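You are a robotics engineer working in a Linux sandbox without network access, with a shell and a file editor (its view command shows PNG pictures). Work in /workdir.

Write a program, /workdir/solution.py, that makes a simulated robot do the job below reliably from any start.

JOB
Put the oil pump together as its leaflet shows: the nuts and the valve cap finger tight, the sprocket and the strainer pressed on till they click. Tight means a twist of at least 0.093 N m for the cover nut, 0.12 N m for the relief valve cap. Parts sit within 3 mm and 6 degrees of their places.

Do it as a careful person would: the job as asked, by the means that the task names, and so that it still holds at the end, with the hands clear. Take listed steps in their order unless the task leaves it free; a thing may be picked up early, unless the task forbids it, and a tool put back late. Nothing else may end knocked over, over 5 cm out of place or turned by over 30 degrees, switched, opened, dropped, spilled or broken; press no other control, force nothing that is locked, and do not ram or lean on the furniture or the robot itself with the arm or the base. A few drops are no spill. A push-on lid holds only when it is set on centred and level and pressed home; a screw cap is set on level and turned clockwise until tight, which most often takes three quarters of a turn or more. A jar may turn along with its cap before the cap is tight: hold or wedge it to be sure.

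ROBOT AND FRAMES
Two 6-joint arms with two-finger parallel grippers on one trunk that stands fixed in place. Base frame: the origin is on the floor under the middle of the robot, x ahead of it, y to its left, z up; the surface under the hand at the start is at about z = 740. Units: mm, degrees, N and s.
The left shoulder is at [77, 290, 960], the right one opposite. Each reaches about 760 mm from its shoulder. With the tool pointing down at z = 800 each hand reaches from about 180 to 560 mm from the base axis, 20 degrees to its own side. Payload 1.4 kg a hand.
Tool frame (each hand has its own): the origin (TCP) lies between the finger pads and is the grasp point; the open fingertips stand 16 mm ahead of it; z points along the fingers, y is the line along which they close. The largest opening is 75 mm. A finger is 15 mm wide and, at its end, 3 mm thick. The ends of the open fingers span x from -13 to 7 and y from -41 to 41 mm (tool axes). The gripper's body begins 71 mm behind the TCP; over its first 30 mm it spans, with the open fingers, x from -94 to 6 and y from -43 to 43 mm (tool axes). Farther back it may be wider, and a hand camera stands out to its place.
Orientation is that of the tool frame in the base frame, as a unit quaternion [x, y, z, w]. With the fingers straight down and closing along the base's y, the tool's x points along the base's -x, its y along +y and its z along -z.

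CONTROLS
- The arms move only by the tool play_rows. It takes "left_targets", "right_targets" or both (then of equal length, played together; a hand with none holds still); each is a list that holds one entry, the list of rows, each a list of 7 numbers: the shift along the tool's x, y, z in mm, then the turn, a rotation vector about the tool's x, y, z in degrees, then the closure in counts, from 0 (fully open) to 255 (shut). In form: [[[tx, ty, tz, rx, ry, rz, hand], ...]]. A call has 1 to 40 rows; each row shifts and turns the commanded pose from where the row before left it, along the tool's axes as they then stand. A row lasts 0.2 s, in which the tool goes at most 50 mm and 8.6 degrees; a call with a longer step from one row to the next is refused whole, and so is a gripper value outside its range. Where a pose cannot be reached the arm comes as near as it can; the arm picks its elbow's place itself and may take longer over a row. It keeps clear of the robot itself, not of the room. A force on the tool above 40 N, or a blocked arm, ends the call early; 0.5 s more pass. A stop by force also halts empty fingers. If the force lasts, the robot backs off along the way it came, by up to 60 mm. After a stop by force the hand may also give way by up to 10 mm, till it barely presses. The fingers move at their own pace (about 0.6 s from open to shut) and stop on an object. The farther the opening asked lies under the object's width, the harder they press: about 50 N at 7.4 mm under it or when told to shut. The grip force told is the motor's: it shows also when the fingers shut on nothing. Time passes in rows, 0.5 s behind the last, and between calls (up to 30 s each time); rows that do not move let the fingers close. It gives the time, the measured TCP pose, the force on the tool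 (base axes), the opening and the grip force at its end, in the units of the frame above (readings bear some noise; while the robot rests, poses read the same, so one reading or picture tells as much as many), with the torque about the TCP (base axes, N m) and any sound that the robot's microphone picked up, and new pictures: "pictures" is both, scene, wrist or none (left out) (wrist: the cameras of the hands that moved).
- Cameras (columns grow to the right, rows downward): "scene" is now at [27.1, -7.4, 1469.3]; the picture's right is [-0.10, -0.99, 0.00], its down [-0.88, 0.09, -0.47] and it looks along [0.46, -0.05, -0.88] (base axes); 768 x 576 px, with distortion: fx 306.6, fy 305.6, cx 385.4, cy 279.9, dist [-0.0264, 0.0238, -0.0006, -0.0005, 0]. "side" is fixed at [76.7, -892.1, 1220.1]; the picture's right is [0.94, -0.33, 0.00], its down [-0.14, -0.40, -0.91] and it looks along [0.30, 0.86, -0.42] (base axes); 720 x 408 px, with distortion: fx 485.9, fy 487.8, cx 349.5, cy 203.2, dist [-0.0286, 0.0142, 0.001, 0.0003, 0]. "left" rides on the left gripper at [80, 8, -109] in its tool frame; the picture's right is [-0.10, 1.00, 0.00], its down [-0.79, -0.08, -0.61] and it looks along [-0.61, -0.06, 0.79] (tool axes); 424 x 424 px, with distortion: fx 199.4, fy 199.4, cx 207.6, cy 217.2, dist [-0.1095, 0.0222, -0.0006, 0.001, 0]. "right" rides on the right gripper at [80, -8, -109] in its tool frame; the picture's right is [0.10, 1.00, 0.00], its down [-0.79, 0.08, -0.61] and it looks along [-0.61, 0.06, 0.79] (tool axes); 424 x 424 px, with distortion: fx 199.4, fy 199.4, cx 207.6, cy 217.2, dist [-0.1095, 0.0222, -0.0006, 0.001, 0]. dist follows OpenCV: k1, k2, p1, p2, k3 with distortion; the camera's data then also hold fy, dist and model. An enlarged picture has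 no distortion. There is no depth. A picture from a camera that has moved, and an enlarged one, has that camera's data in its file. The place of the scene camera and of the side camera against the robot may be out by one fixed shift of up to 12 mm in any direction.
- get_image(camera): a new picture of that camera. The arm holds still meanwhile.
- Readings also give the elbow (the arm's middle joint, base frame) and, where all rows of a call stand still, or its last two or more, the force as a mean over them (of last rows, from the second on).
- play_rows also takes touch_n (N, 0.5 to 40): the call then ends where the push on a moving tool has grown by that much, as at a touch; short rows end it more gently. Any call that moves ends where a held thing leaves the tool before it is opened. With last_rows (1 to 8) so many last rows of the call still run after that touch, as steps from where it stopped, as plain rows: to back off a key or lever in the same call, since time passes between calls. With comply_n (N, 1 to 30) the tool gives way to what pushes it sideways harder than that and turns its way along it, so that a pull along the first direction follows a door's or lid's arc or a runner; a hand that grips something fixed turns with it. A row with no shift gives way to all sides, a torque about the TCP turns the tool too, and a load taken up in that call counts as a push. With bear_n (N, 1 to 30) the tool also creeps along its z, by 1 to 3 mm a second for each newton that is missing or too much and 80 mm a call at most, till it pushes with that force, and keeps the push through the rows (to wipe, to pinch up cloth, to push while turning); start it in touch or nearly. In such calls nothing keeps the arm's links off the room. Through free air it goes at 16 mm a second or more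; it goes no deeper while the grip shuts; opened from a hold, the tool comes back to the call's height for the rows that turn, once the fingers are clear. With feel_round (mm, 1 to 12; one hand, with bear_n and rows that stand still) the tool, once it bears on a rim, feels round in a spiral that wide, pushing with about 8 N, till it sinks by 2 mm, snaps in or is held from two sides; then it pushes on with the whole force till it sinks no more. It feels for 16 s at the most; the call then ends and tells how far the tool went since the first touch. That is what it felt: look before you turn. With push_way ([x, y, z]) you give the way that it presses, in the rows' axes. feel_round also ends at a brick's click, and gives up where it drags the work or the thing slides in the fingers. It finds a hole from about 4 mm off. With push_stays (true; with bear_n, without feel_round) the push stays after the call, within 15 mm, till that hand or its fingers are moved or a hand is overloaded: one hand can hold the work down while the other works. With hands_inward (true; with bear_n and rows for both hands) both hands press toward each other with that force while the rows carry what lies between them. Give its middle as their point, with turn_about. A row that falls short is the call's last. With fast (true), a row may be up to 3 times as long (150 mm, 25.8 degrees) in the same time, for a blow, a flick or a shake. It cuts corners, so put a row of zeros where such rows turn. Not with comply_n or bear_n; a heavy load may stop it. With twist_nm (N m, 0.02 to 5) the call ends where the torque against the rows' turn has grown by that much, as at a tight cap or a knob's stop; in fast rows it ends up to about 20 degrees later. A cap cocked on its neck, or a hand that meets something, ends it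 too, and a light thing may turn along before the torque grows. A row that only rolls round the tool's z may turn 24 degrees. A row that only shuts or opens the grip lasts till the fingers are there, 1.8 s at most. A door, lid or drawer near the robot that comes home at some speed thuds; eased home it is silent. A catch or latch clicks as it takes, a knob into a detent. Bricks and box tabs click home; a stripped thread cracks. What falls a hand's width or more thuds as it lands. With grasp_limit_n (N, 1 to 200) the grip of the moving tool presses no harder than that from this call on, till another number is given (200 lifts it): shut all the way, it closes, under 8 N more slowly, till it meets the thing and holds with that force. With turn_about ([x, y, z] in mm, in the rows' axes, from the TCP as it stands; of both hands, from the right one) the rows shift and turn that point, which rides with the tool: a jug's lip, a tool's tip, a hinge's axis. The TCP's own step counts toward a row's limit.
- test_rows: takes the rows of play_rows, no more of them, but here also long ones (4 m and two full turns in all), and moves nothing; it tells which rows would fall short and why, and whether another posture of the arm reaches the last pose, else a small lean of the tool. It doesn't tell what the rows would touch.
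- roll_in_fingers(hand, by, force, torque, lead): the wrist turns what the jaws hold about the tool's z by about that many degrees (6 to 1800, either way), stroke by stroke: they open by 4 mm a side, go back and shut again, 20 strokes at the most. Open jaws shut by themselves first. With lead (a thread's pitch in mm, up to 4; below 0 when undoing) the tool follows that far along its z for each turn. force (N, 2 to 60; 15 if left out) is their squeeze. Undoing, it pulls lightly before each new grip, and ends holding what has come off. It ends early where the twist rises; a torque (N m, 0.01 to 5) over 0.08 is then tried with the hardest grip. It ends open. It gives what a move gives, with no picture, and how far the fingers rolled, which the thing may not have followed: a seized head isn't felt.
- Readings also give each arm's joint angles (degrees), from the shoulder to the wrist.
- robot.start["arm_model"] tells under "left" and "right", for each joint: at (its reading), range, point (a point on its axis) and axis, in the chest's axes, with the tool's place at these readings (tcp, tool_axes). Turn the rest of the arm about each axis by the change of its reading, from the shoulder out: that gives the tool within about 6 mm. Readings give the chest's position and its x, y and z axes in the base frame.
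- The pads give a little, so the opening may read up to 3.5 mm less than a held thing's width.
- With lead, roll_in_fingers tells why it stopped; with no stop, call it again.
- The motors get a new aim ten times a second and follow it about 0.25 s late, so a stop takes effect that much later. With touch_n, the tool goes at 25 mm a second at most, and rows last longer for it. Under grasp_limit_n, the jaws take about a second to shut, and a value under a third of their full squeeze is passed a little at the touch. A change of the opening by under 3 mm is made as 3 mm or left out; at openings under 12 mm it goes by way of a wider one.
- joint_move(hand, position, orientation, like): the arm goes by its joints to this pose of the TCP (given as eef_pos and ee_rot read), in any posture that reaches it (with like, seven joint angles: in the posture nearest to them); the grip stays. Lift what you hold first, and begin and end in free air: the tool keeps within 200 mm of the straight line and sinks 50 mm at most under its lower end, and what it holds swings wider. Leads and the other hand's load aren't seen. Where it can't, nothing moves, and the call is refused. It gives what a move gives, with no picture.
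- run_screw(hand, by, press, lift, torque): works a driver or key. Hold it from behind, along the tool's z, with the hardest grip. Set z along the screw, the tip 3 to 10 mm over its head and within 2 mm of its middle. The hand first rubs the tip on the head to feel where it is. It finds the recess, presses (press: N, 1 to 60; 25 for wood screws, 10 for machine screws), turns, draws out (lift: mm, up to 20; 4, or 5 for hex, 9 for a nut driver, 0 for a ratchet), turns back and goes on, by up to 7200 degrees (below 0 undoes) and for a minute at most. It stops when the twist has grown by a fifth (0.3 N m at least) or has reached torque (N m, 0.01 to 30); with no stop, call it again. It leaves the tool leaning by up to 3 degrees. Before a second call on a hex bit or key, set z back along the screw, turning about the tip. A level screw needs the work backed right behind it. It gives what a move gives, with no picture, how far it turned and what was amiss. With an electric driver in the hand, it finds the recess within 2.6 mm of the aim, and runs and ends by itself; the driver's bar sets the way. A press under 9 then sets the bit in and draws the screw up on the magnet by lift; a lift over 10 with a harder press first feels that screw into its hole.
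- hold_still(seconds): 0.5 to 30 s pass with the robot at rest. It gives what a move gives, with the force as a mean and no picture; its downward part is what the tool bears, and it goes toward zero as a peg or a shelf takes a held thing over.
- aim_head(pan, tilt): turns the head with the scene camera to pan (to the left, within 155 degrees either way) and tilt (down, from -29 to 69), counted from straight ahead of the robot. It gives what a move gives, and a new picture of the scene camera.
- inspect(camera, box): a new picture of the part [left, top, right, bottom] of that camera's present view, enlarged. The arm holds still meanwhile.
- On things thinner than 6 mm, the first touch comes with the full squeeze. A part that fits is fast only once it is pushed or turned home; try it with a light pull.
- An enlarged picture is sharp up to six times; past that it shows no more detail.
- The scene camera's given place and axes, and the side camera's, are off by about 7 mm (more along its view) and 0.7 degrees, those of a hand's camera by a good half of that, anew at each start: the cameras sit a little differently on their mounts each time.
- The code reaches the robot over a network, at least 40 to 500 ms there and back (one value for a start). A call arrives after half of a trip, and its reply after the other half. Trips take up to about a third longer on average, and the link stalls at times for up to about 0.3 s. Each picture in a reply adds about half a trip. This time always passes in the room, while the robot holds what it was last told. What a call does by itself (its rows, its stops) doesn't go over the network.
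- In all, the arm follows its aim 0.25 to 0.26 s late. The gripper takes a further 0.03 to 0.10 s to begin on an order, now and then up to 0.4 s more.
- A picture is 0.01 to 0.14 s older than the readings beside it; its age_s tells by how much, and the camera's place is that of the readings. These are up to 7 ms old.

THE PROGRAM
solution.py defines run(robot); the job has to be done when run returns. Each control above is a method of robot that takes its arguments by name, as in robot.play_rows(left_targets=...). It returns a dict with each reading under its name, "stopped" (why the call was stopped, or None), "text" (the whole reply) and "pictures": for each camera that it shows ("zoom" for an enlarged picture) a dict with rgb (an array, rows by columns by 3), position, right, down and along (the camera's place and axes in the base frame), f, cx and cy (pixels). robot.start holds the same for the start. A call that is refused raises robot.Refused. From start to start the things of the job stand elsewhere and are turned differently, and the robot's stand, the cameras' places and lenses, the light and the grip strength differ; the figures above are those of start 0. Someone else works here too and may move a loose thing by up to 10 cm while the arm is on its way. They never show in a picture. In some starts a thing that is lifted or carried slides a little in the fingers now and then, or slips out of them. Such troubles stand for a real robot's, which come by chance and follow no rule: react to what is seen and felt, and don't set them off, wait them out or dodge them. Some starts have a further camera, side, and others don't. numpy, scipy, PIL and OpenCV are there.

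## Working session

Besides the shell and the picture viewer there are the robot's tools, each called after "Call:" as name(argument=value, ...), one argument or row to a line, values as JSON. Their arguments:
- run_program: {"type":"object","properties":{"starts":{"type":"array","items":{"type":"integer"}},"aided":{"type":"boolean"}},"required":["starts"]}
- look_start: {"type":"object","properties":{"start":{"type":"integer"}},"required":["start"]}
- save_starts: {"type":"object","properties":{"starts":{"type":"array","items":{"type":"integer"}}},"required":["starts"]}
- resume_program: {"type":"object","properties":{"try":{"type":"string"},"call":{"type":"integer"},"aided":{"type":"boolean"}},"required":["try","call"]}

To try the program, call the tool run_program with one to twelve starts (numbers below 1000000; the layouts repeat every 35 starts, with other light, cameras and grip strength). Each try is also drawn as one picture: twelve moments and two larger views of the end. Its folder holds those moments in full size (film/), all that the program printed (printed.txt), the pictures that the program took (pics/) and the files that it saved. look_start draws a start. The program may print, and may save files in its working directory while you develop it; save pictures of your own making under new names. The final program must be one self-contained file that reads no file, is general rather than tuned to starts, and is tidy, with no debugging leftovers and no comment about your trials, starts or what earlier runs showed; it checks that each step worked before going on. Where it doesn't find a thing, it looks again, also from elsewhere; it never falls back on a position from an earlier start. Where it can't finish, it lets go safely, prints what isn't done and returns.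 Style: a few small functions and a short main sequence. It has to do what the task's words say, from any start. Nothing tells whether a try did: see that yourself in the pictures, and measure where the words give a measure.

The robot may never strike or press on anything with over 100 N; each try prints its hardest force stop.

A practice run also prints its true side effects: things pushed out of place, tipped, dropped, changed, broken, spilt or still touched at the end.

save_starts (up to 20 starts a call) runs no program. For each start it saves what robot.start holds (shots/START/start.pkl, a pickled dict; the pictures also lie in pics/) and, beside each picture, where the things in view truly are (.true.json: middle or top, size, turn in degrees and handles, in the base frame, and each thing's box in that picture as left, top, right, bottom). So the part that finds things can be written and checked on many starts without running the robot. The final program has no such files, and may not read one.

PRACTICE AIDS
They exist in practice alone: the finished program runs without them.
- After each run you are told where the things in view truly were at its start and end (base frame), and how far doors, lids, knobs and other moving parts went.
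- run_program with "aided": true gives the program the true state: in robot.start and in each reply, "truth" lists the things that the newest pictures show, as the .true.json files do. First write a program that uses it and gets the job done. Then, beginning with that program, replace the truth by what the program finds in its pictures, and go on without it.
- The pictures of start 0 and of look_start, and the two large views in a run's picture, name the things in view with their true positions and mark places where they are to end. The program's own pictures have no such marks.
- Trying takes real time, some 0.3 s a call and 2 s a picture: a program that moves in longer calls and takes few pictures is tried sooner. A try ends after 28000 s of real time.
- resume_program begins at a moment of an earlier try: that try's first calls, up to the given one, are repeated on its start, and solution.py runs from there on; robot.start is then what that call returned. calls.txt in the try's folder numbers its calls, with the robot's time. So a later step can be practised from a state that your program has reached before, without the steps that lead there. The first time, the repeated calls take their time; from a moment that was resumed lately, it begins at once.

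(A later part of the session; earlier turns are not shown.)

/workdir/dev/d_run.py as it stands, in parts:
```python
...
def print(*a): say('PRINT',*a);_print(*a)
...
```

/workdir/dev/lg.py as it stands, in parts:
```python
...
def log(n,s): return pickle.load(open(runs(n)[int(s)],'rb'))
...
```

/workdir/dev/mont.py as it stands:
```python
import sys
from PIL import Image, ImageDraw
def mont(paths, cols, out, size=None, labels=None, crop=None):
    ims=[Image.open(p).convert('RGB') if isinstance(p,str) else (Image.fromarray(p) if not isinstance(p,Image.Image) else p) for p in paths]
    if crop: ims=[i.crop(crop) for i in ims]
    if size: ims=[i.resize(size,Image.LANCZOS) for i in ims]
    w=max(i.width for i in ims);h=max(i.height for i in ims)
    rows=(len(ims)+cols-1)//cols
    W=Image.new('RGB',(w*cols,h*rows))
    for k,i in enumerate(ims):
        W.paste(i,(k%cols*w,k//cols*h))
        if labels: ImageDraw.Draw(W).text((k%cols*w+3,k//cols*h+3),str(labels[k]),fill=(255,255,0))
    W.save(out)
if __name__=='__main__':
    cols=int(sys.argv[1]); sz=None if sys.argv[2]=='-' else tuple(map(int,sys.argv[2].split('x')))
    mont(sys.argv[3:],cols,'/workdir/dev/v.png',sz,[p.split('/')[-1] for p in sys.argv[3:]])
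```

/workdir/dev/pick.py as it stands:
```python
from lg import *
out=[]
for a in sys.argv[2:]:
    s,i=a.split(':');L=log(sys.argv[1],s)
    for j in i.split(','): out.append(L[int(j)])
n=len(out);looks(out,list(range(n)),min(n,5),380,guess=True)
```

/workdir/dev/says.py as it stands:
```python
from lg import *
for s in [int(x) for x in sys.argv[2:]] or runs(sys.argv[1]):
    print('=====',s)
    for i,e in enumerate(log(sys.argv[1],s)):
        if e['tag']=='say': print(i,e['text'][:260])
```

Call:
run_program(
  starts=[72,77,78,79,81,82,83,86,91,97,101],
  aided=true,
)

```text
start 72: the program ran to its end; ended at 1934 s after 1196 calls; force stops 0; side effects: none; picture: runs/019_start72/film.png
truly, at the start (base frame, mm): oil pump body middle [552.0, 43.0, 776.0], turned -84.0 degrees; drive gear middle [433.0, 513.0, 755.0], turned -168.0 degrees; idler gear middle [416.0, 343.0, 753.0], turned 30.0 degrees; pump cover middle [381.0, 238.0, 755.0], turned 86.0 degrees; relief plunger middle [400.0, -403.0, 751.0], turned 104.0 degrees; relief spring middle [566.0, -139.0, 754.0], turned -59.0 degrees; cover nut middle [379.0, 107.0, 746.0], turned -180.0 degrees; cover nut middle [667.0, -262.0, 746.0], turned -47.0 degrees; cover nut middle [456.0, -279.0, 746.0], turned 92.0 degrees; drive sprocket middle [403.0, 33.0, 750.0], turned -112.0 degrees; relief valve cap middle [359.0, -285.0, 749.0], turned -81.0 degrees; pickup strainer middle [365.0, -140.0, 757.0], turned 89.0 degrees; gear board middle [493.0, 307.0, 749.0], turned -86.0 degrees; valve board middle [527.0, -270.0, 752.0], turned -90.0 degrees
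truly, at the end (base frame, mm): oil pump body middle [552.0, 43.0, 776.0], turned -84.0 degrees; drive gear middle [550.0, 59.0, 798.0], turned 60.0 degrees; idler gear middle [554.0, 27.0, 779.0], turned 19.0 degrees; pump cover middle [552.0, 42.0, 807.0], turned -84.0 degrees; relief plunger middle [561.0, -50.0, 767.0], turned 90.0 degrees; relief spring middle [560.0, -51.0, 792.0], turned -67.0 degrees; cover nut middle [557.0, -4.0, 806.0], turned 134.0 degrees; cover nut middle [578.0, 92.0, 806.0], turned -33.0 degrees; cover nut middle [518.0, 86.0, 806.0], turned 146.0 degrees; drive sprocket middle [550.0, 59.0, 833.0], turned -148.0 degrees; relief valve cap middle [561.0, -51.0, 816.0], turned -55.0 degrees; pickup strainer middle [543.0, 134.0, 806.0], turned -158.0 degrees; brake pad box right front ear middle [-74.0, -567.0, 741.0], turned to -0.0 degrees (shut 90.0, open 0.0); gear board middle [493.0, 307.0, 749.0], turned -86.0 degrees; brake pad box inner wall middle [-26.0, -680.0, 741.0], turned to 0.0 degrees (shut 90.0, open 0.0)
truly, parts that move: brake pad box right front ear turns from 90 (shut) to 0 (open) degrees: -0 at the start, -0 to -0 on the way, -0 at the end; brake pad box inner wall turns from 90 (shut) to 0 (open) degrees: 0 at the start, 0 to 0 on the way, 0 at the end; brake pad box wall top turns from 90 (shut) to 0 (open) degrees: -0 at the start, -0 to -0 on the way, -0 at the end; brake pad box right side turns from 90 (shut) to 0 (open) degrees: 0 at the start, 0 to 0 on the way, 0 at the end
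Attempt 1 at the valve cap: the fingers missed the valve cap.
The oil pump is assembled.
MB 311 cpu 98 calls 941 looks 233

start 77: the program ran to its end; ended at 1570 s after 882 calls; force stops 0; side effects: none; picture: runs/019_start77/film.png
truly, at the start (base frame, mm): oil pump body middle [513.0, -39.0, 776.0], turned 16.0 degrees; drive gear middle [707.0, 286.0, 782.0], turned 169.0 degrees; idler gear middle [541.0, 365.0, 753.0], turned -164.0 degrees; pump cover middle [417.0, 217.0, 755.0], turned 103.0 degrees; relief plunger middle [434.0, -436.0, 751.0], turned -93.0 degrees; relief spring middle [309.0, -424.0, 754.0], turned 131.0 degrees; cover nut middle [438.0, -379.0, 746.0], turned -41.0 degrees; cover nut middle [336.0, -388.0, 746.0], turned 111.0 degrees; cover nut middle [505.0, -497.0, 746.0], turned 59.0 degrees; drive sprocket middle [320.0, -3.0, 750.0], turned 125.0 degrees; relief valve cap middle [465.0, -203.0, 749.0], turned 96.0 degrees; pickup strainer middle [628.0, -323.0, 757.0], turned -40.0 degrees; valve board middle [521.0, -326.0, 752.0], turned -86.0 degrees; gear board middle [537.0, 210.0, 749.0], turned -90.0 degrees
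truly, at the end (base frame, mm): oil pump body middle [513.0, -39.0, 776.0], turned 16.0 degrees; drive gear middle [498.0, -44.0, 798.0], turned 124.0 degrees; idler gear middle [529.0, -35.0, 779.0], turned 153.0 degrees; pump cover middle [514.0, -40.0, 807.0], turned 16.0 degrees; relief plunger middle [604.0, -13.0, 767.0], turned -84.0 degrees; relief spring middle [605.0, -13.0, 792.0], turned 114.0 degrees; cover nut middle [558.0, -26.0, 806.0], turned -41.0 degrees; cover nut middle [461.0, -23.0, 806.0], turned 148.0 degrees; cover nut middle [477.0, -81.0, 806.0], turned 76.0 degrees; drive sprocket middle [498.0, -44.0, 833.0], turned -74.0 degrees; relief valve cap middle [604.0, -13.0, 816.0], turned -173.0 degrees; pickup strainer middle [425.0, -65.0, 806.0], turned 115.0 degrees; valve board middle [521.0, -326.0, 752.0], turned -86.0 degrees
truly, parts that move: brake pad box right front ear turns from 90 (shut) to 0 (open) degrees: -0 at the start, -0 to -0 on the way, -0 at the end
The oil pump is assembled.
MB 309 cpu 73 calls 678 looks 194

start 78: the program ran to its end; ended at 1563 s after 889 calls; force stops 0; side effects: none; picture: runs/019_start78/film.png
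truly, at the start (base frame, mm): oil pump body middle [402.0, 15.0, 776.0], turned -159.0 degrees; drive gear middle [255.0, 308.0, 782.0], turned -55.0 degrees; idler gear middle [335.0, 221.0, 753.0], turned 18.0 degrees; pump cover middle [215.0, 196.0, 755.0], turned 176.0 degrees; relief plunger middle [315.0, -332.0, 748.0], turned -92.0 degrees; relief spring middle [289.0, -199.0, 754.0], turned -145.0 degrees; cover nut middle [227.0, -92.0, 746.0], turned -60.0 degrees; cover nut middle [566.0, -65.0, 746.0], turned 155.0 degrees; cover nut middle [349.0, -192.0, 746.0], turned -25.0 degrees; drive sprocket middle [396.0, 404.0, 750.0], turned 29.0 degrees; relief valve cap middle [222.0, -372.0, 749.0], turned -174.0 degrees; pickup strainer middle [424.0, -166.0, 757.0], turned 63.0 degrees; valve board middle [383.0, -359.0, 752.0], turned -81.0 degrees; gear board middle [424.0, 256.0, 749.0], turned -88.0 degrees
truly, at the end (base frame, mm): oil pump body middle [402.0, 15.0, 776.0], turned -159.0 degrees; drive gear middle [416.0, 21.0, 798.0], turned -57.0 degrees; idler gear middle [387.0, 9.0, 779.0], turned -148.0 degrees; pump cover middle [401.0, 15.0, 807.0], turned -159.0 degrees; relief plunger middle [315.0, -20.0, 767.0], turned -69.0 degrees; relief spring middle [315.0, -20.0, 792.0], turned 17.0 degrees; cover nut middle [456.0, 4.0, 806.0], turned 161.0 degrees; cover nut middle [358.0, -2.0, 806.0], turned -148.0 degrees; cover nut middle [434.0, 59.0, 806.0], turned -29.0 degrees; drive sprocket middle [416.0, 21.0, 833.0], turned 113.0 degrees; relief valve cap middle [314.0, -19.0, 816.0], turned 42.0 degrees; pickup strainer middle [488.0, 48.0, 806.0], turned -161.0 degrees; valve board middle [383.0, -359.0, 752.0], turned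 -81.0 degrees; gear board middle [424.0, 256.0, 749.0], turned -88.0 degrees
truly, parts that move: brake pad box right front ear turns from 90 (shut) to 0 (open) degrees: -0 at the start, -0 to -0 on the way, -0 at the end
Attempt 1 at the nut: the nut is not where it was.
Attempt 1 at the nut: something is in the way of the left hand.
The oil pump is assembled.
MB 330 cpu 89 calls 664 looks 191

start 79: the program ran to its end; ended at 1383 s after 742 calls; force stops 0; side effects: none; picture: runs/019_start79/film.png
truly, at the start (base frame, mm): oil pump body middle [384.0, -52.0, 776.0], turned 174.0 degrees; drive gear middle [371.0, 319.0, 790.0], turned -81.0 degrees; idler gear middle [507.0, 299.0, 753.0], turned 106.0 degrees; pump cover middle [235.0, 158.0, 755.0], turned 93.0 degrees; relief plunger middle [417.0, -164.0, 751.0], turned 86.0 degrees; relief spring middle [230.0, -293.0, 754.0], turned -15.0 degrees; cover nut middle [432.0, -453.0, 746.0], turned -92.0 degrees; cover nut middle [351.0, -279.0, 746.0], turned 50.0 degrees; cover nut middle [309.0, -470.0, 746.0], turned 64.0 degrees; drive sprocket middle [531.0, 75.0, 750.0], turned 12.0 degrees; relief valve cap middle [557.0, -273.0, 753.0], turned -100.0 degrees; pickup strainer middle [237.0, -467.0, 757.0], turned -132.0 degrees; valve board middle [498.0, -306.0, 752.0], turned -97.0 degrees; gear board middle [382.0, 249.0, 749.0], turned -81.0 degrees; oil pump leaflet middle [711.0, -178.0, 873.0], turned -94.0 degrees
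truly, at the end (base frame, mm): oil pump body middle [384.0, -52.0, 776.0], turned 174.0 degrees; drive gear middle [400.0, -54.0, 798.0], turned -161.0 degrees; idler gear middle [367.0, -51.0, 779.0], turned 80.0 degrees; pump cover middle [384.0, -52.0, 807.0], turned 173.0 degrees; relief plunger middle [290.0, -42.0, 767.0], turned 106.0 degrees; relief spring middle [289.0, -42.0, 792.0], turned 51.0 degrees; cover nut middle [426.0, -87.0, 806.0], turned -35.0 degrees; cover nut middle [337.0, -47.0, 806.0], turned 135.0 degrees; cover nut middle [433.0, -28.0, 806.0], turned -156.0 degrees; drive sprocket middle [531.0, 75.0, 750.0], turned 12.0 degrees; relief valve cap middle [558.0, -272.0, 753.0], turned -99.0 degrees; pickup strainer middle [237.0, -467.0, 757.0], turned -132.0 degrees; gear board middle [382.0, 249.0, 749.0], turned -81.0 degrees; valve board middle [498.0, -306.0, 752.0], turned -97.0 degrees
truly, parts that move: brake pad box right front ear turns from 90 (shut) to 0 (open) degrees: -0 at the start, -0 to -0 on the way, -0 at the end
Attempt 1 at the cover: the right arm did not arrive: stopped in row 4 (right hand): the held thing left the tool; the commanded pose is now the measured one.
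Attempt 1 at the valve cap: the valve cap is not where it was.
Attempt 2 at the valve cap: the fingers missed the valve cap.
Attempt 3 at the valve cap: the valve cap is not where it was.
Attempt 4 at the valve cap: the fingers missed the valve cap.
Attempt 5 at the valve cap: the fingers missed the valve cap.
Attempt 6 at the valve cap: the fingers missed the valve cap.
Not done: valve cap, sprocket, strainer.
MB 322 cpu 130 calls 515 looks 145

start 81: the program ran to its end; ended at 618 s after 283 calls; force stops 0; side effects: none; picture: runs/019_start81/film.png
truly, at the start (base frame, mm): oil pump body middle [543.0, 48.0, 776.0], turned 91.0 degrees; drive gear middle [741.0, 294.0, 782.0], turned -156.0 degrees; idler gear middle [477.0, 435.0, 759.0], turned 106.0 degrees; pump cover middle [382.0, 166.0, 755.0], turned 95.0 degrees; relief plunger middle [390.0, 59.0, 751.0], turned 16.0 degrees; relief spring middle [391.0, -369.0, 754.0], turned -140.0 degrees; cover nut middle [375.0, -79.0, 746.0], turned 50.0 degrees; cover nut middle [489.0, -343.0, 746.0], turned 64.0 degrees; cover nut middle [361.0, -289.0, 746.0], turned -126.0 degrees; drive sprocket middle [583.0, 487.0, 759.0], turned 11.0 degrees; relief valve cap middle [429.0, -60.0, 749.0], turned 81.0 degrees; pickup strainer middle [476.0, -442.0, 757.0], turned 77.0 degrees; gear board middle [559.0, 347.0, 749.0], turned -84.0 degrees; valve board middle [577.0, -270.0, 752.0], turned -90.0 degrees; brake pad box right front ear middle [-24.0, -567.0, 741.0], turned to -0.0 degrees (shut 90.0, open 0.0)
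truly, at the end (base frame, mm): oil pump body middle [543.0, 48.0, 776.0], turned 91.0 degrees; drive gear middle [544.0, 32.0, 798.0], turned 163.0 degrees; idler gear middle [543.0, 64.0, 779.0], turned 177.0 degrees; pump cover middle [382.0, 166.0, 755.0], turned 95.0 degrees; relief plunger middle [390.0, 59.0, 751.0], turned 16.0 degrees; relief spring middle [391.0, -369.0, 754.0], turned -140.0 degrees; cover nut middle [375.0, -79.0, 746.0], turned 50.0 degrees; cover nut middle [489.0, -343.0, 746.0], turned 64.0 degrees; cover nut middle [361.0, -289.0, 746.0], turned -126.0 degrees; drive sprocket middle [583.0, 487.0, 759.0], turned 11.0 degrees; relief valve cap middle [429.0, -60.0, 749.0], turned 81.0 degrees; pickup strainer middle [476.0, -442.0, 757.0], turned 77.0 degrees; brake pad box right front ear middle [-24.0, -567.0, 741.0], turned to -0.0 degrees (shut 90.0, open 0.0); brake pad box inner wall middle [24.0, -680.0, 741.0], turned to 0.0 degrees (shut 90.0, open 0.0); brake pad box right side middle [-121.0, -567.0, 741.0], turned to 0.0 degrees (shut 90.0, open 0.0); brake pad box wall top middle [-1.0, -680.0, 741.0], turned to -0.0 degrees (shut 90.0, open 0.0)
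truly, parts that move: brake pad box right front ear turns from 90 (shut) to 0 (open) degrees: -0 at the start, -0 to -0 on the way, -0 at the end; brake pad box inner wall turns from 90 (shut) to 0 (open) degrees: 0 at the start, 0 to 0 on the way, 0 at the end; brake pad box wall top turns from 90 (shut) to 0 (open) degrees: -0 at the start, -0 to -0 on the way, -0 at the end; brake pad box right side turns from 90 (shut) to 0 (open) degrees: 0 at the start, 0 to 0 on the way, 0 at the end
Attempt 1 at the idler gear: the idler gear is not seen in its place.
Attempt 2 at the idler gear: the idler gear is not where it was.
Attempt 3 at the idler gear: the idler gear is not where it was.
Attempt 4 at the idler gear: the idler gear is not where it was.
Attempt 5 at the idler gear: the idler gear is not where it was.
Attempt 6 at the idler gear: the idler gear is not where it was.
Not done: idler gear, cover, nut, nut, nut, plunger, spring, valve cap, sprocket, strainer.
MB 306 cpu 125 calls 158 looks 55

start 82: the program ran to its end; ended at 1614 s after 782 calls; force stops 0; side effects: none; picture: runs/019_start82/film.png
truly, at the start (base frame, mm): oil pump body middle [401.0, -53.0, 776.0], turned 89.0 degrees; drive gear middle [528.0, 256.0, 759.0], turned -92.0 degrees; idler gear middle [570.0, -45.0, 753.0], turned 94.0 degrees; pump cover middle [426.0, 213.0, 755.0], turned 131.0 degrees; relief plunger middle [673.0, -451.0, 751.0], turned -92.0 degrees; relief spring middle [442.0, -360.0, 754.0], turned 81.0 degrees; cover nut middle [355.0, -362.0, 746.0], turned -58.0 degrees; cover nut middle [462.0, -456.0, 746.0], turned 35.0 degrees; cover nut middle [478.0, -247.0, 746.0], turned 162.0 degrees; drive sprocket middle [591.0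, 371.0, 750.0], turned -3.0 degrees; relief valve cap middle [400.0, -394.0, 749.0], turned 84.0 degrees; pickup strainer middle [689.0, -110.0, 757.0], turned 28.0 degrees; valve board middle [577.0, -370.0, 752.0], turned -90.0 degrees; brake pad box right front ear middle [-24.0, -667.0, 741.0], turned to -0.0 degrees (shut 90.0, open 0.0); gear board middle [653.0, 181.0, 749.0], turned -81.0 degrees
truly, at the end (base frame, mm): oil pump body middle [401.0, -53.0, 776.0], turned 89.0 degrees; drive gear middle [401.0, -69.0, 798.0], turned 94.0 degrees; idler gear middle [401.0, -37.0, 779.0], turned 59.0 degrees; pump cover middle [402.0, -53.0, 807.0], turned 89.0 degrees; relief plunger middle [403.0, 41.0, 767.0], turned -50.0 degrees; relief spring middle [402.0, 42.0, 792.0], turned -46.0 degrees; cover nut middle [370.0, -98.0, 806.0], turned -50.0 degrees; cover nut middle [430.0, -100.0, 806.0], turned 79.0 degrees; cover nut middle [402.0, -6.0, 806.0], turned -150.0 degrees; drive sprocket middle [401.0, -69.0, 833.0], turned -67.0 degrees; relief valve cap middle [403.0, 41.0, 816.0], turned 148.0 degrees; pickup strainer middle [399.0, -145.0, 806.0], turned -144.0 degrees; brake pad box right front ear middle [-24.0, -667.0, 741.0], turned to -0.0 degrees (shut 90.0, open 0.0)
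truly, parts that move: brake pad box right front ear turns from 90 (shut) to 0 (open) degrees: -0 at the start, -0 to -0 on the way, -0 at the end; brake pad box right side turns from 90 (shut) to 0 (open) degrees: 0 at the start, 0 to 0 on the way, 0 at the end; brake pad box inner wall turns from 90 (shut) to 0 (open) degrees: 0 at the start, 0 to 0 on the way, 0 at the end; brake pad box wall top turns from 90 (shut) to 0 (open) degrees: -0 at the start, -0 to -0 on the way, -0 at the end
Attempt 1 at the idler gear: the idler gear is not where it was.
Attempt 2 at the idler gear: something is in the way of the left hand.
The oil pump is assembled.
MB 317 cpu 98 calls 575 looks 173

start 83: the program ran to its end; ended at 1459 s after 715 calls; force stops 0; side effects: none; picture: runs/019_start83/film.png
truly, at the start (base frame, mm): oil pump body middle [340.0, 59.0, 776.0], turned 44.0 degrees; drive gear middle [563.0, 297.0, 782.0], turned -161.0 degrees; idler gear middle [380.0, 231.0, 753.0], turned 4.0 degrees; pump cover middle [330.0, 397.0, 755.0], turned 41.0 degrees; relief plunger middle [275.0, -320.0, 751.0], turned 95.0 degrees; relief spring middle [575.0, 118.0, 754.0], turned 1.0 degrees; cover nut middle [528.0, -46.0, 746.0], turned 23.0 degrees; cover nut middle [564.0, -123.0, 746.0], turned 64.0 degrees; cover nut middle [370.0, -149.0, 746.0], turned 126.0 degrees; drive sprocket middle [457.0, 250.0, 761.0], turned 83.0 degrees; relief valve cap middle [579.0, 81.0, 749.0], turned -72.0 degrees; pickup strainer middle [440.0, -339.0, 757.0], turned -148.0 degrees; gear board middle [466.0, 376.0, 749.0], turned -89.0 degrees; valve board middle [464.0, -214.0, 752.0], turned -75.0 degrees
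truly, at the end (base frame, mm): oil pump body middle [340.0, 59.0, 776.0], turned 44.0 degrees; drive gear middle [328.0, 48.0, 798.0], turned -5.0 degrees; idler gear middle [351.0, 70.0, 779.0], turned -20.0 degrees; pump cover middle [340.0, 58.0, 807.0], turned 44.0 degrees; relief plunger middle [408.0, 124.0, 767.0], turned -123.0 degrees; relief spring middle [406.0, 124.0, 792.0], turned 20.0 degrees; cover nut middle [286.0, 49.0, 806.0], turned 46.0 degrees; cover nut middle [327.0, 6.0, 806.0], turned 104.0 degrees; cover nut middle [374.0, 91.0, 806.0], turned 105.0 degrees; drive sprocket middle [328.0, 48.0, 833.0], turned 45.0 degrees; relief valve cap middle [408.0, 124.0, 816.0], turned -46.0 degrees; pickup strainer middle [273.0, -4.0, 806.0], turned -59.0 degrees; gear board middle [466.0, 376.0, 749.0], turned -89.0 degrees; brake pad box right front ear middle [-124.0, -517.0, 741.0], turned to -0.0 degrees (shut 90.0, open 0.0); valve board middle [464.0, -214.0, 752.0], turned -75.0 degrees; brake pad box inner wall middle [-76.0, -630.0, 741.0], turned to 0.0 degrees (shut 90.0, open 0.0)
truly, parts that move: brake pad box right front ear turns from 90 (shut) to 0 (open) degrees: -0 at the start, -0 to -0 on the way, -0 at the end; brake pad box inner wall turns from 90 (shut) to 0 (open) degrees: 0 at the start, 0 to 0 on the way, 0 at the end; brake pad box wall top turns from 90 (shut) to 0 (open) degrees: -0 at the start, -0 to -0 on the way, -0 at the end; brake pad box front wall turns from 90 (shut) to 0 (open) degrees: -0 at the start, -0 to -0 on the way, -0 at the end
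The oil pump is assembled.
MB 302 cpu 64 calls 538 looks 167

start 86: the program ran to its end; ended at 440 s after 205 calls; force stops 0; side effects: none; picture: runs/019_start86/film.png
truly, at the start (base frame, mm): oil pump body middle [514.0, -159.0, 776.0], turned -4.0 degrees; drive gear middle [521.0, -19.0, 782.0], turned -15.0 degrees; idler gear middle [723.0, 96.0, 753.0], turned 5.0 degrees; pump cover middle [475.0, 242.0, 755.0], turned -31.0 degrees; relief plunger middle [508.0, -482.0, 751.0], turned 165.0 degrees; relief spring middle [704.0, -167.0, 754.0], turned -102.0 degrees; cover nut middle [639.0, -61.0, 746.0], turned -9.0 degrees; cover nut middle [732.0, -287.0, 746.0], turned -127.0 degrees; cover nut middle [492.0, -304.0, 746.0], turned 171.0 degrees; drive sprocket middle [429.0, 25.0, 750.0], turned 2.0 degrees; relief valve cap middle [570.0, -356.0, 749.0], turned -45.0 degrees; pickup strainer middle [408.0, -343.0, 757.0], turned -126.0 degrees; brake pad box right front ear middle [26.0, -667.0, 741.0], turned to -0.0 degrees (shut 90.0, open 0.0); valve board middle [627.0, -370.0, 752.0], turned -90.0 degrees
truly, at the end (base frame, mm): oil pump body middle [514.0, -159.0, 776.0], turned -4.0 degrees; drive gear middle [498.0, -158.0, 798.0], turned -28.0 degrees; idler gear middle [723.0, 96.0, 753.0], turned 5.0 degrees; pump cover middle [475.0, 242.0, 755.0], turned -31.0 degrees; relief plunger middle [508.0, -482.0, 751.0], turned 165.0 degrees; relief spring middle [704.0, -167.0, 754.0], turned -102.0 degrees; cover nut middle [639.0, -61.0, 746.0], turned -9.0 degrees; cover nut middle [732.0, -287.0, 746.0], turned -127.0 degrees; cover nut middle [492.0, -304.0, 746.0], turned 171.0 degrees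; drive sprocket middle [429.0, 25.0, 750.0], turned 2.0 degrees; relief valve cap middle [570.0, -356.0, 749.0], turned -45.0 degrees; pickup strainer middle [408.0, -343.0, 757.0], turned -126.0 degrees; brake pad box right front ear middle [26.0, -667.0, 741.0], turned to -0.0 degrees (shut 90.0, open 0.0)
truly, parts that move: brake pad box right front ear turns from 90 (shut) to 0 (open) degrees: -0 at the start, -0 to -0 on the way, -0 at the end
Attempt 1 at the idler gear: no way was found to bring the idler gear to its place.
Attempt 2 at the idler gear: no way was found to bring the idler gear to its place.
Attempt 3 at the idler gear: the idler gear is not where it was.
Attempt 4 at the idler gear: no way was found to bring the idler gear to its place.
Attempt 5 at the idler gear: no way was found to bring the idler gear to its place.
Attempt 6 at the idler gear: no way was found to bring the idler gear to its place.
Not done: idler gear, cover, nut, nut, nut, plunger, spring, valve cap, sprocket, strainer.
MB 243 cpu 117 calls 102 looks 33

start 91: the program ran to its end; ended at 1532 s after 820 calls; force stops 0; side effects: none; picture: runs/019_start91/film.png
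truly, at the start (base frame, mm): oil pump body middle [434.0, 40.0, 776.0], turned -159.0 degrees; drive gear middle [648.0, 87.0, 782.0], turned 166.0 degrees; idler gear middle [615.0, 199.0, 753.0], turned 179.0 degrees; pump cover middle [333.0, 263.0, 755.0], turned 37.0 degrees; relief plunger middle [383.0, -377.0, 751.0], turned -60.0 degrees; relief spring middle [299.0, -178.0, 754.0], turned 107.0 degrees; cover nut middle [320.0, -101.0, 746.0], turned 53.0 degrees; cover nut middle [358.0, -121.0, 746.0], turned -149.0 degrees; cover nut middle [380.0, -220.0, 746.0], turned 95.0 degrees; drive sprocket middle [460.0, 351.0, 763.0], turned 109.0 degrees; relief valve cap middle [419.0, -285.0, 749.0], turned 139.0 degrees; pickup strainer middle [455.0, -184.0, 757.0], turned -61.0 degrees; gear board middle [513.0, 359.0, 749.0], turned -61.0 degrees; valve board middle [527.0, -270.0, 752.0], turned -90.0 degrees
truly, at the end (base frame, mm): oil pump body middle [434.0, 40.0, 776.0], turned -159.0 degrees; drive gear middle [449.0, 46.0, 798.0], turned -179.0 degrees; idler gear middle [419.0, 34.0, 779.0], turned -162.0 degrees; pump cover middle [435.0, 40.0, 807.0], turned -159.0 degrees; relief plunger middle [346.0, 6.0, 767.0], turned -32.0 degrees; relief spring middle [346.0, 7.0, 792.0], turned -2.0 degrees; cover nut middle [390.0, 23.0, 806.0], turned 29.0 degrees; cover nut middle [488.0, 29.0, 806.0], turned -156.0 degrees; cover nut middle [466.0, 85.0, 806.0], turned -149.0 degrees; drive sprocket middle [449.0, 46.0, 833.0], turned -63.0 degrees; relief valve cap middle [346.0, 6.0, 816.0], turned -150.0 degrees; pickup strainer middle [520.0, 73.0, 806.0], turned -83.0 degrees; brake pad box right front ear middle [-74.0, -567.0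, 741.0], turned to -0.0 degrees (shut 90.0, open 0.0); gear board middle [513.0, 359.0, 749.0], turned -61.0 degrees
truly, parts that move: brake pad box inner wall turns from 90 (shut) to 0 (open) degrees: 0 at the start, 0 to 0 on the way, 0 at the end; brake pad box right front ear turns from 90 (shut) to 0 (open) degrees: -0 at the start, -0 to -0 on the way, -0 at the end; brake pad box front wall turns from 90 (shut) to 0 (open) degrees: -0 at the start, -0 to -0 on the way, -0 at the end
Attempt 1 at the nut: the nut is not where it was.
The oil pump is assembled.
MB 329 cpu 85 calls 616 looks 182

start 97: the program ran to its end; ended at 1815 s after 915 calls; force stops 0; side effects: none; picture: runs/019_start97/film.png
truly, at the start (base frame, mm): oil pump body middle [401.0, 133.0, 776.0], turned 0.0 degrees; drive gear middle [340.0, 243.0, 782.0], turned -178.0 degrees; idler gear middle [525.0, 327.0, 753.0], turned -154.0 degrees; pump cover middle [312.0, 412.0, 755.0], turned 7.0 degrees; relief plunger middle [235.0, -33.0, 751.0], turned -40.0 degrees; relief spring middle [343.0, -292.0, 754.0], turned -15.0 degrees; cover nut middle [361.0, -225.0, 746.0], turned -138.0 degrees; cover nut middle [345.0, -48.0, 746.0], turned 74.0 degrees; cover nut middle [467.0, -394.0, 746.0], turned -8.0 degrees; drive sprocket middle [364.0, -51.0, 759.0], turned 81.0 degrees; relief valve cap middle [284.0, -214.0, 749.0], turned 60.0 degrees; pickup strainer middle [506.0, 15.0, 757.0], turned 87.0 degrees; gear board middle [437.0, 360.0, 749.0], turned -90.0 degrees; valve board middle [427.0, -220.0, 752.0], turned -90.0 degrees; oil pump leaflet middle [691.0, 136.0, 873.0], turned -97.0 degrees
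truly, at the end (base frame, mm): oil pump body middle [401.0, 133.0, 776.0], turned 0.0 degrees; drive gear middle [385.0, 133.0, 798.0], turned -173.0 degrees; idler gear middle [417.0, 134.0, 779.0], turned 150.0 degrees; pump cover middle [401.0, 133.0, 807.0], turned 0.0 degrees; relief plunger middle [495.0, 134.0, 767.0], turned 133.0 degrees; relief spring middle [495.0, 135.0, 792.0], turned 97.0 degrees; cover nut middle [448.0, 133.0, 806.0], turned -109.0 degrees; cover nut middle [355.0, 104.0, 806.0], turned -101.0 degrees; cover nut middle [355.0, 164.0, 806.0], turned 52.0 degrees; drive sprocket middle [385.0, 133.0, 833.0], turned 150.0 degrees; relief valve cap middle [495.0, 133.0, 816.0], turned 140.0 degrees; pickup strainer middle [309.0, 134.0, 806.0], turned -91.0 degrees; gear board middle [437.0, 360.0, 749.0], turned -90.0 degrees; valve board middle [427.0, -220.0, 752.0], turned -90.0 degrees
truly, parts that move: brake pad box right front ear turns from 90 (shut) to 0 (open) degrees: -0 at the start, -0 to -0 on the way, -0 at the end; brake pad box inner wall turns from 90 (shut) to 0 (open) degrees: 0 at the start, 0 to 0 on the way, 0 at the end; brake pad box wall top turns from 90 (shut) to 0 (open) degrees: -0 at the start, -0 to -0 on the way, -0 at the end; brake pad box front wall turns from 90 (shut) to 0 (open) degrees: -0 at the start, -0 to -0 on the way, -0 at the end
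Attempt 1 at the nut: the nut is not where it was.
Attempt 1 at the nut: the fingers missed the nut.
Attempt 2 at the nut: the nut is not where it was.
Attempt 3 at the nut: the fingers missed the nut.
Attempt 4 at the nut: the nut is not where it was.
The oil pump is assembled.
MB 325 cpu 155 calls 650 looks 195

start 101: the program ran to its end; ended at 1756 s after 775 calls; force stops 0; side effects: none; picture: runs/019_start101/film.png
truly, at the start (base frame, mm): oil pump body middle [298.0, -135.0, 776.0], turned -96.0 degrees; drive gear middle [482.0, 404.0, 782.0], turned 47.0 degrees; idler gear middle [476.0, 336.0, 753.0], turned -29.0 degrees; pump cover middle [296.0, 368.0, 755.0], turned -117.0 degrees; relief plunger middle [355.0, -344.0, 751.0], turned 77.0 degrees; relief spring middle [404.0, -166.0, 747.0], turned -14.0 degrees; cover nut middle [432.0, -361.0, 746.0], turned -77.0 degrees; cover nut middle [412.0, -140.0, 746.0], turned -164.0 degrees; cover nut middle [533.0, -45.0, 746.0], turned -74.0 degrees; drive sprocket middle [445.0, 163.0, 764.0], turned 3.0 degrees; relief valve cap middle [640.0, -288.0, 752.0], turned 112.0 degrees; pickup strainer middle [335.0, -456.0, 757.0], turned -145.0 degrees; gear board middle [483.0, 194.0, 749.0], turned -62.0 degrees; valve board middle [587.0, -190.0, 752.0], turned -85.0 degrees
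truly, at the end (base frame, mm): oil pump body middle [297.0, -135.0, 776.0], turned -96.0 degrees; drive gear middle [299.0, -119.0, 798.0], turned -26.0 degrees; idler gear middle [295.0, -151.0, 779.0], turned -144.0 degrees; pump cover middle [298.0, -135.0, 807.0], turned -96.0 degrees; relief plunger middle [287.0, -228.0, 767.0], turned 153.0 degrees; relief spring middle [287.0, -229.0, 792.0], turned -102.0 degrees; cover nut middle [273.0, -86.0, 806.0], turned -101.0 degrees; cover nut middle [292.0, -182.0, 806.0], turned -149.0 degrees; cover nut middle [332.0, -93.0, 806.0], turned -44.0 degrees; drive sprocket middle [445.0, 163.0, 764.0], turned 3.0 degrees; relief valve cap middle [640.0, -288.0, 752.0], turned 112.0 degrees; pickup strainer middle [335.0, -456.0, 757.0], turned -145.0 degrees; brake pad box right front ear middle [-124.0, -567.0, 741.0], turned to -0.0 degrees (shut 90.0, open 0.0)
truly, parts that move: brake pad box right front ear turns from 90 (shut) to 0 (open) degrees: -0 at the start, -0 to -0 on the way, -0 at the end; brake pad box inner wall turns from 90 (shut) to 0 (open) degrees: 0 at the start, 0 to 0 on the way, 0 at the end; brake pad box wall top turns from 90 (shut) to 0 (open) degrees: -0 at the start, -0 to -0 on the way, -0 at the end; brake pad box front wall turns from 90 (shut) to 0 (open) degrees: -0 at the start, -0 to -0 on the way, -0 at the end
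Attempt 1 at the nut: the nut is not where it was.
Attempt 1 at the valve cap: the valve cap is not where it was.
Attempt 2 at the valve cap: the valve cap is not where it was.
Attempt 3 at the valve cap: the valve cap is not where it was.
Attempt 4 at the valve cap: the valve cap is not where it was.
Attempt 5 at the valve cap: the valve cap is not where it was.
Attempt 6 at the valve cap: the valve cap is not where it was.
Not done: valve cap, sprocket, strainer.
MB 330 cpu 172 calls 535 looks 158
```

```bash
cd /workdir/dev; export OPENBLAS_NUM_THREADS=1; python3 says.py 19 81 | cut -c1-200 | head -50; python3 says.py 19 79 | grep -A40 '>> valve cap' | cut -c1-200 | head -60
```

```text
===== 81
10 survey 11 parts ['sprocket 22', 'idler gear 91', 'strainer 74']
29 left cal [0.6 0.8 1.1 0.8 0.6 1.1 0.2 0.5] foot [-8.8  6.   3.5] off [ 0.3  0.3  0.7 -1.6  0.7 -2.2] mag 1.0012
49 right cal [1.3 1.  1.  1.5 0.5 0.8 0.9 0.8] foot [5.  8.4 1.6] off [-0.1 -0.   0.9  1.9  0.7 -2.2] mag 1.0130
51 >> drive gear t 141.5
54   recognised drive gear 0.70 [738.5 300.1 741.4] tilt 0 low 741.4
55   moved by [1.3 0.6 1.7]
57 plan drive gear left final=True grip 65 tilt 0>0 cost 14.7 lean 58>58 q [ 0. 66. 56.  0.  6.  6.] [-24.  40. 104. -18.  21.  16.] 0.1s
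83   fed [ 3.6 -5.   5.9] over 6: at [-21.7  -4.5  17.5] tilt 2.2 yaw -110 F [-7.9, 5.7, 8.5] Mz 0.01 w 11.2 lag 12.1  
89   seen 0.62 high 0.0 [ -16.2   -0.2   16.2   -0.5    0.1 -108.2]
90 >> idler gear t 189.7
94   recognised idler gear 1.59 [456.8 439.  759.1] tilt 91 low 740.1
95   moved by [-3.3  2.6  0.4]
97 plan idler gear left final=False grip 13 tilt 91>90 cost 25.4 lean 0>23 q [18. 62. 60. 59. -1.  3.] [-12.  21. 143.  -3. -10.  65.] 0.5s
123   recognised idler gear 1.13 [369.3 309.6 759.3] tilt 90 low 740.7
124   moved by [5.7 1.6 0.8]
126 plan idler gear left final=True grip 13 tilt 90>0 cost 10.2 lean 31>59 q [ 28.  38. 122.  28.  30. -74.] [-15.  47.  94.  -4.  45.  40.] 0.0s
149   fed [-0.6 -1.7  0.5] over 0: at [13.6  1.2 42.6] tilt 1.7 yaw -140 F [-0.3, 0.1, -0.3] Mz 0.02 w 38.5 lag -2.4  
155 PRINT Attempt 1 at the idler gear: the idler gear is not seen in its place.
166 survey 10 parts ['sprocket 21', 'strainer 74']
167 >> idler gear t 313.9
171   recognised idler gear 1.08 [758.6  55.2 758.6] tilt 91 low 739.0
172   recognised idler gear 0.35 [519.6  35.2 742.1] tilt 0 low 742.1
173   recognised idler gear 0.38 [ 586.9 -144.9  740. ] tilt 0 low 740.0
174   recognised idler gear 0.35 [526.  -41.8 758.7] tilt 91 low 739.6
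177   recognised idler gear 0.33 [770.3  33.2 758.4] tilt 91 low 739.7
178 PRINT Attempt 2 at the idler gear: the idler gear is not where it was.
189 survey 10 parts ['sprocket 21', 'strainer 74']
190 >> idler gear t 374.2
193   recognised idler gear 0.65 [755.4 105.4 758.9] tilt 93 low 739.3
196   recognised idler gear 0.69 [442.1 376.6 759.7] tilt 96 low 738.9
197   recognised idler gear 0.51 [523.2 484.8 758.7] tilt 91 low 739.3
198   recognised idler gear 0.55 [627.1 568.1 758.6] tilt 91 low 739.5
199   recognised idler gear 0.41 [667.  561.7 758.6] tilt 91 low 739.3
203   recognised idler gear 1.03 [ 735.2 -251.9  757.4] tilt 85 low 739.0
206   recognised idler gear 0.16 [ 765.6 -239.2  758.2] tilt 90 low 739.7
207 PRINT Attempt 3 at the idler gear: the idler gear is not where it was.
218 survey 10 parts ['sprocket 21', 'strainer 74']
219 >> idler gear t 442.1
222   recognised idler gear 0.47 [464.4 174.4 758.5] tilt 90 low 739.8
223   recognised idler gear 0.23 [746.3 115.6 758.3] tilt 89 low 739.8
224   recognised idler gear 0.23 [572.2 189.5 758.5] tilt 90 low 739.8
230   recognised idler gear 0.93 [ 730.3 -227.7  759.7] tilt 96 low 738.7
233   recognised idler gear 0.19 [ 798.2 -212.4  740.1] tilt 0 low 740.1
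234 PRINT Attempt 4 at the idler gear: the idler gear is not where it was.
245 survey 10 parts ['sprocket 21', 'strainer 74']
246 >> idler gear t 509.5
249   recognised idler gear 0.69 [751.6  14.8 758.4] tilt 90 low 739.9
250   recognised idler gear 0.26 [519.1  31.3 770.1] tilt 92 low 750.9
256   recognised idler gear 0.95 [ 731.2 -252.7  757.5] tilt 85 low 738.9
696 >> valve cap t 1113.2
699   recognised valve cap 0.85 [ 585.9 -280.   745.4] tilt 46 low 740.1
700   moved by [ 4.4 -4.4 -0.7]
702 plan valve cap right final=True grip 11.5 tilt 46>0 cost 8.9 lean 32>15 q [10. 59. 66. 46. 29. 52.] [42. 43. 82. 67. -9. 25.] 0.0s
706 PRINT Attempt 1 at the valve cap: the valve cap is not where it was.
717 survey 11 parts ['strainer 74', 'valve cap 104']
718 >> valve cap t 1152.1
722   recognised valve cap 0.96 [ 568.2 -268.3  754.2] tilt 103 low 739.1
723   moved by [-0.1 -0.4 -0.8]
725 plan valve cap right final=False grip 11.5 tilt 103>104 cost 31.3 lean 24>23 q [ 4. 50. 86. 20.  4. 11.] [ 66.  60.  63.  34. -12. -28.] 0.8s
733 PRINT Attempt 2 at the valve cap: the fingers missed the valve cap.
744 survey 11 parts ['strainer 74', 'valve cap 104']
745 >> valve cap t 1205.1
749   recognised valve cap 0.82 [ 586.3 -277.4  745.4] tilt 45 low 740.4
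750   moved by [ 4.4 -1.9 -0.5]
752 plan valve cap right final=True grip 11.5 tilt 45>0 cost 9.4 lean 31>14 q [ 9. 52. 80. 32. 26. 59.] [42. 42. 84. 65. -9. 25.] 0.0s
756 PRINT Attempt 3 at the valve cap: the valve cap is not where it was.
767 survey 11 parts ['strainer 74', 'valve cap 104']
768 >> valve cap t 1247.4
772   recognised valve cap 0.99 [ 568.7 -268.   754.4] tilt 103 low 739.2
773   moved by [ 0.3  0.4 -0.6]
775 plan valve cap right final=False grip 11.5 tilt 103>104 cost 36.4 lean 24>23 q [ 4. 50. 85. 20.  4. 11.] [ 66.  60.  63.  34. -12. -28.] 0.7s
783 PRINT Attempt 4 at the valve cap: the fingers missed the valve cap.
794 survey 11 parts ['strainer 74', 'valve cap 105']
795 >> valve cap t 1297.5
799   recognised valve cap 1.00 [ 568.6 -269.6  754.7] tilt 102 low 739.7
800   moved by [ 0.2  0.5 -0.2]
802 plan valve cap right final=False grip 11.5 tilt 102>104 cost 35.6 lean 24>22 q [ 3. 50. 86. 19.  3.  8.] [ 66.  61.  62.  35. -12. -28.] 0.8s
810 PRINT Attempt 5 at the valve cap: the fingers missed the valve cap.
821 survey 11 parts ['strainer 74', 'valve cap 105']
822 >> valve cap t 1347.0
826   recognised valve cap 1.00 [ 569.1 -269.1  754.3] tilt 103 low 739.2
827   moved by [ 0.5  0.5 -0.7]
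829 plan valve cap right final=False grip 11.5 tilt 103>104 cost 39.8 lean 46>45 q [  5.  42. 115. -23.   8.   7.] [ 62.  48.  96.  -7. -24. -26.] 0.7s
837 PRINT Attempt 6 at the valve cap: the fingers missed the valve cap.
842 PRINT Not done: valve cap, sprocket, strainer.
```

```bash
cd /workdir/dev; export OPENBLAS_NUM_THREADS=1; python3 lg.py s 19 81 135 156 | cut -c1-170;  python3 lg.py t 19 79 724 734 | cut -c1-200; python3 - <<'EOF'
from lg import *
for s in (79,101,86):
    L=log(19,s);print(s,[(i,e['by'][-1]) for i,e in enumerate(L) if e['tag']=='look'][-16:])
EOF
```

```text
135 LOOK regard [('idler gear', 0.68, '[ 0.7 -0.9 -4.4  0.3 -0.  -0. ]')]
137 LOOK regard [('idler gear', 0.56, '[-0.2 -3.3 -0.3 -0.3 -0.1  0. ]')]
138 LOOK sight_body [('oil pump body', 0.52, '[-0.2 -0.4  1.8 -0.5 -0.2 -0.2]')]
141 LOOK regard [('idler gear', 0.34, '[-0.4 -3.7 -0.3 -0.6  0.3 -0.2]'), ('idler gear', 0.37, '[-0.6 -7.2 10.4  2.3 -0.2  1. ]')]
142 LOOK sight_body [('oil pump body', 0.49, '[-0.7 -0.3  2.3 -0.7 -0.1 -0.2]')]
149   fed [-0.6 -1.7  0.5] over 0: at [13.6  1.2 42.6] tilt 1.7 yaw -140 F [-0.3, 0.1, -0.3] Mz 0.02 w 38.5 lag -2.4  
153 LOOK sight_body [('oil pump body', 0.49, '[-0.2  0.4  2.6 -0.9 -0.1 -0.2]')]
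154 LOOK settle [('idler gear', 0.28, '[-1.8  0.2 13.   0.8 -0.1 29.1]')]
155 PRINT Attempt 1 at the idler gear: the idler gear is not seen in its place.
725 plan valve cap right final=False grip 11.5 tilt 103>104 cost 31.3 lean 24>23 q [ 4. 50. 86. 20.  4. 11.] [ 66.  60.  63.  34. -12. -28.] 0.8s
726 r fetch/take/open_to [ 561.  -250.8  813.1] F [-4.2 -1.9  0.4] Mz 0.04 w 33.0  
727 r hover/move/travel [ 582.  -270.1  783.9] F [-1.2 -0.4  0.1] Mz 0.02 w 33.0  
728 LOOK spot [('relief valve cap', 0.56, '[-0.  -1.7  2.8 28.6 -4.3 -5.5]')]
729 r close_in/slide/slide [ 581.6 -271.9  772. ] err [-0.1  0.4  0.1] F [-0.7 -0.3 -0.2] Mz 0.01 w 33.0  
730 r close_in/slide/slide [ 583.5 -271.9  763.1] err [1.8 0.4 1.3] F [ 0.1 -0.1  0.2] Mz -0.02 w 33.0  
731 r close_in/slide/slide [ 580.3 -271.8  753.4] err [-1.4  0.5 -0.4] F [-0.1 -0.6  0.5] Mz 0.01 w 33.0  
732 r take/clasp/open_to [ 579.7 -272.1  752.3] F [-0.9 -0.6  1.5] Mz -0.02 w 25.4  
733 PRINT Attempt 2 at the valve cap: the fingers missed the valve cap.
79 [(681, 'sight_body'), (684, 'regard'), (685, 'sight_body'), (695, 'in_bore'), (698, 'examine'), (705, 'spot'), (721, 'examine'), (728, 'spot'), (748, 'examine'), (755, 'spot'), (771, 'examine'), (778, 'spot'), (798, 'examine'), (805, 'spot'), (825, 'examine'), (832, 'spot')]
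101 [(752, 'search'), (758, 'examine'), (774, 'search'), (780, 'examine'), (796, 'examine'), (803, 'spot'), (819, 'search'), (825, 'examine'), (841, 'search'), (845, 'search'), (849, 'examine'), (856, 'spot'), (872, 'search'), (881, 'search'), (885, 'examine'), (892, 'spot')]
86 [(48, 'calibrate'), (53, 'examine'), (60, 'spot'), (66, 'regard'), (68, 'regard'), (69, 'sight_body'), (72, 'regard'), (73, 'sight_body'), (87, 'sight_body'), (88, 'settle'), (93, 'examine'), (111, 'examine'), (129, 'examine'), (145, 'examine'), (163, 'examine'), (181, 'examine')]
```

```bash
cd /workdir/dev; export OPENBLAS_NUM_THREADS=1; python3 pick.py 19 81:135,141,154 79:698,705,721,728 101:796,803,825
```

```text
(no output)
```

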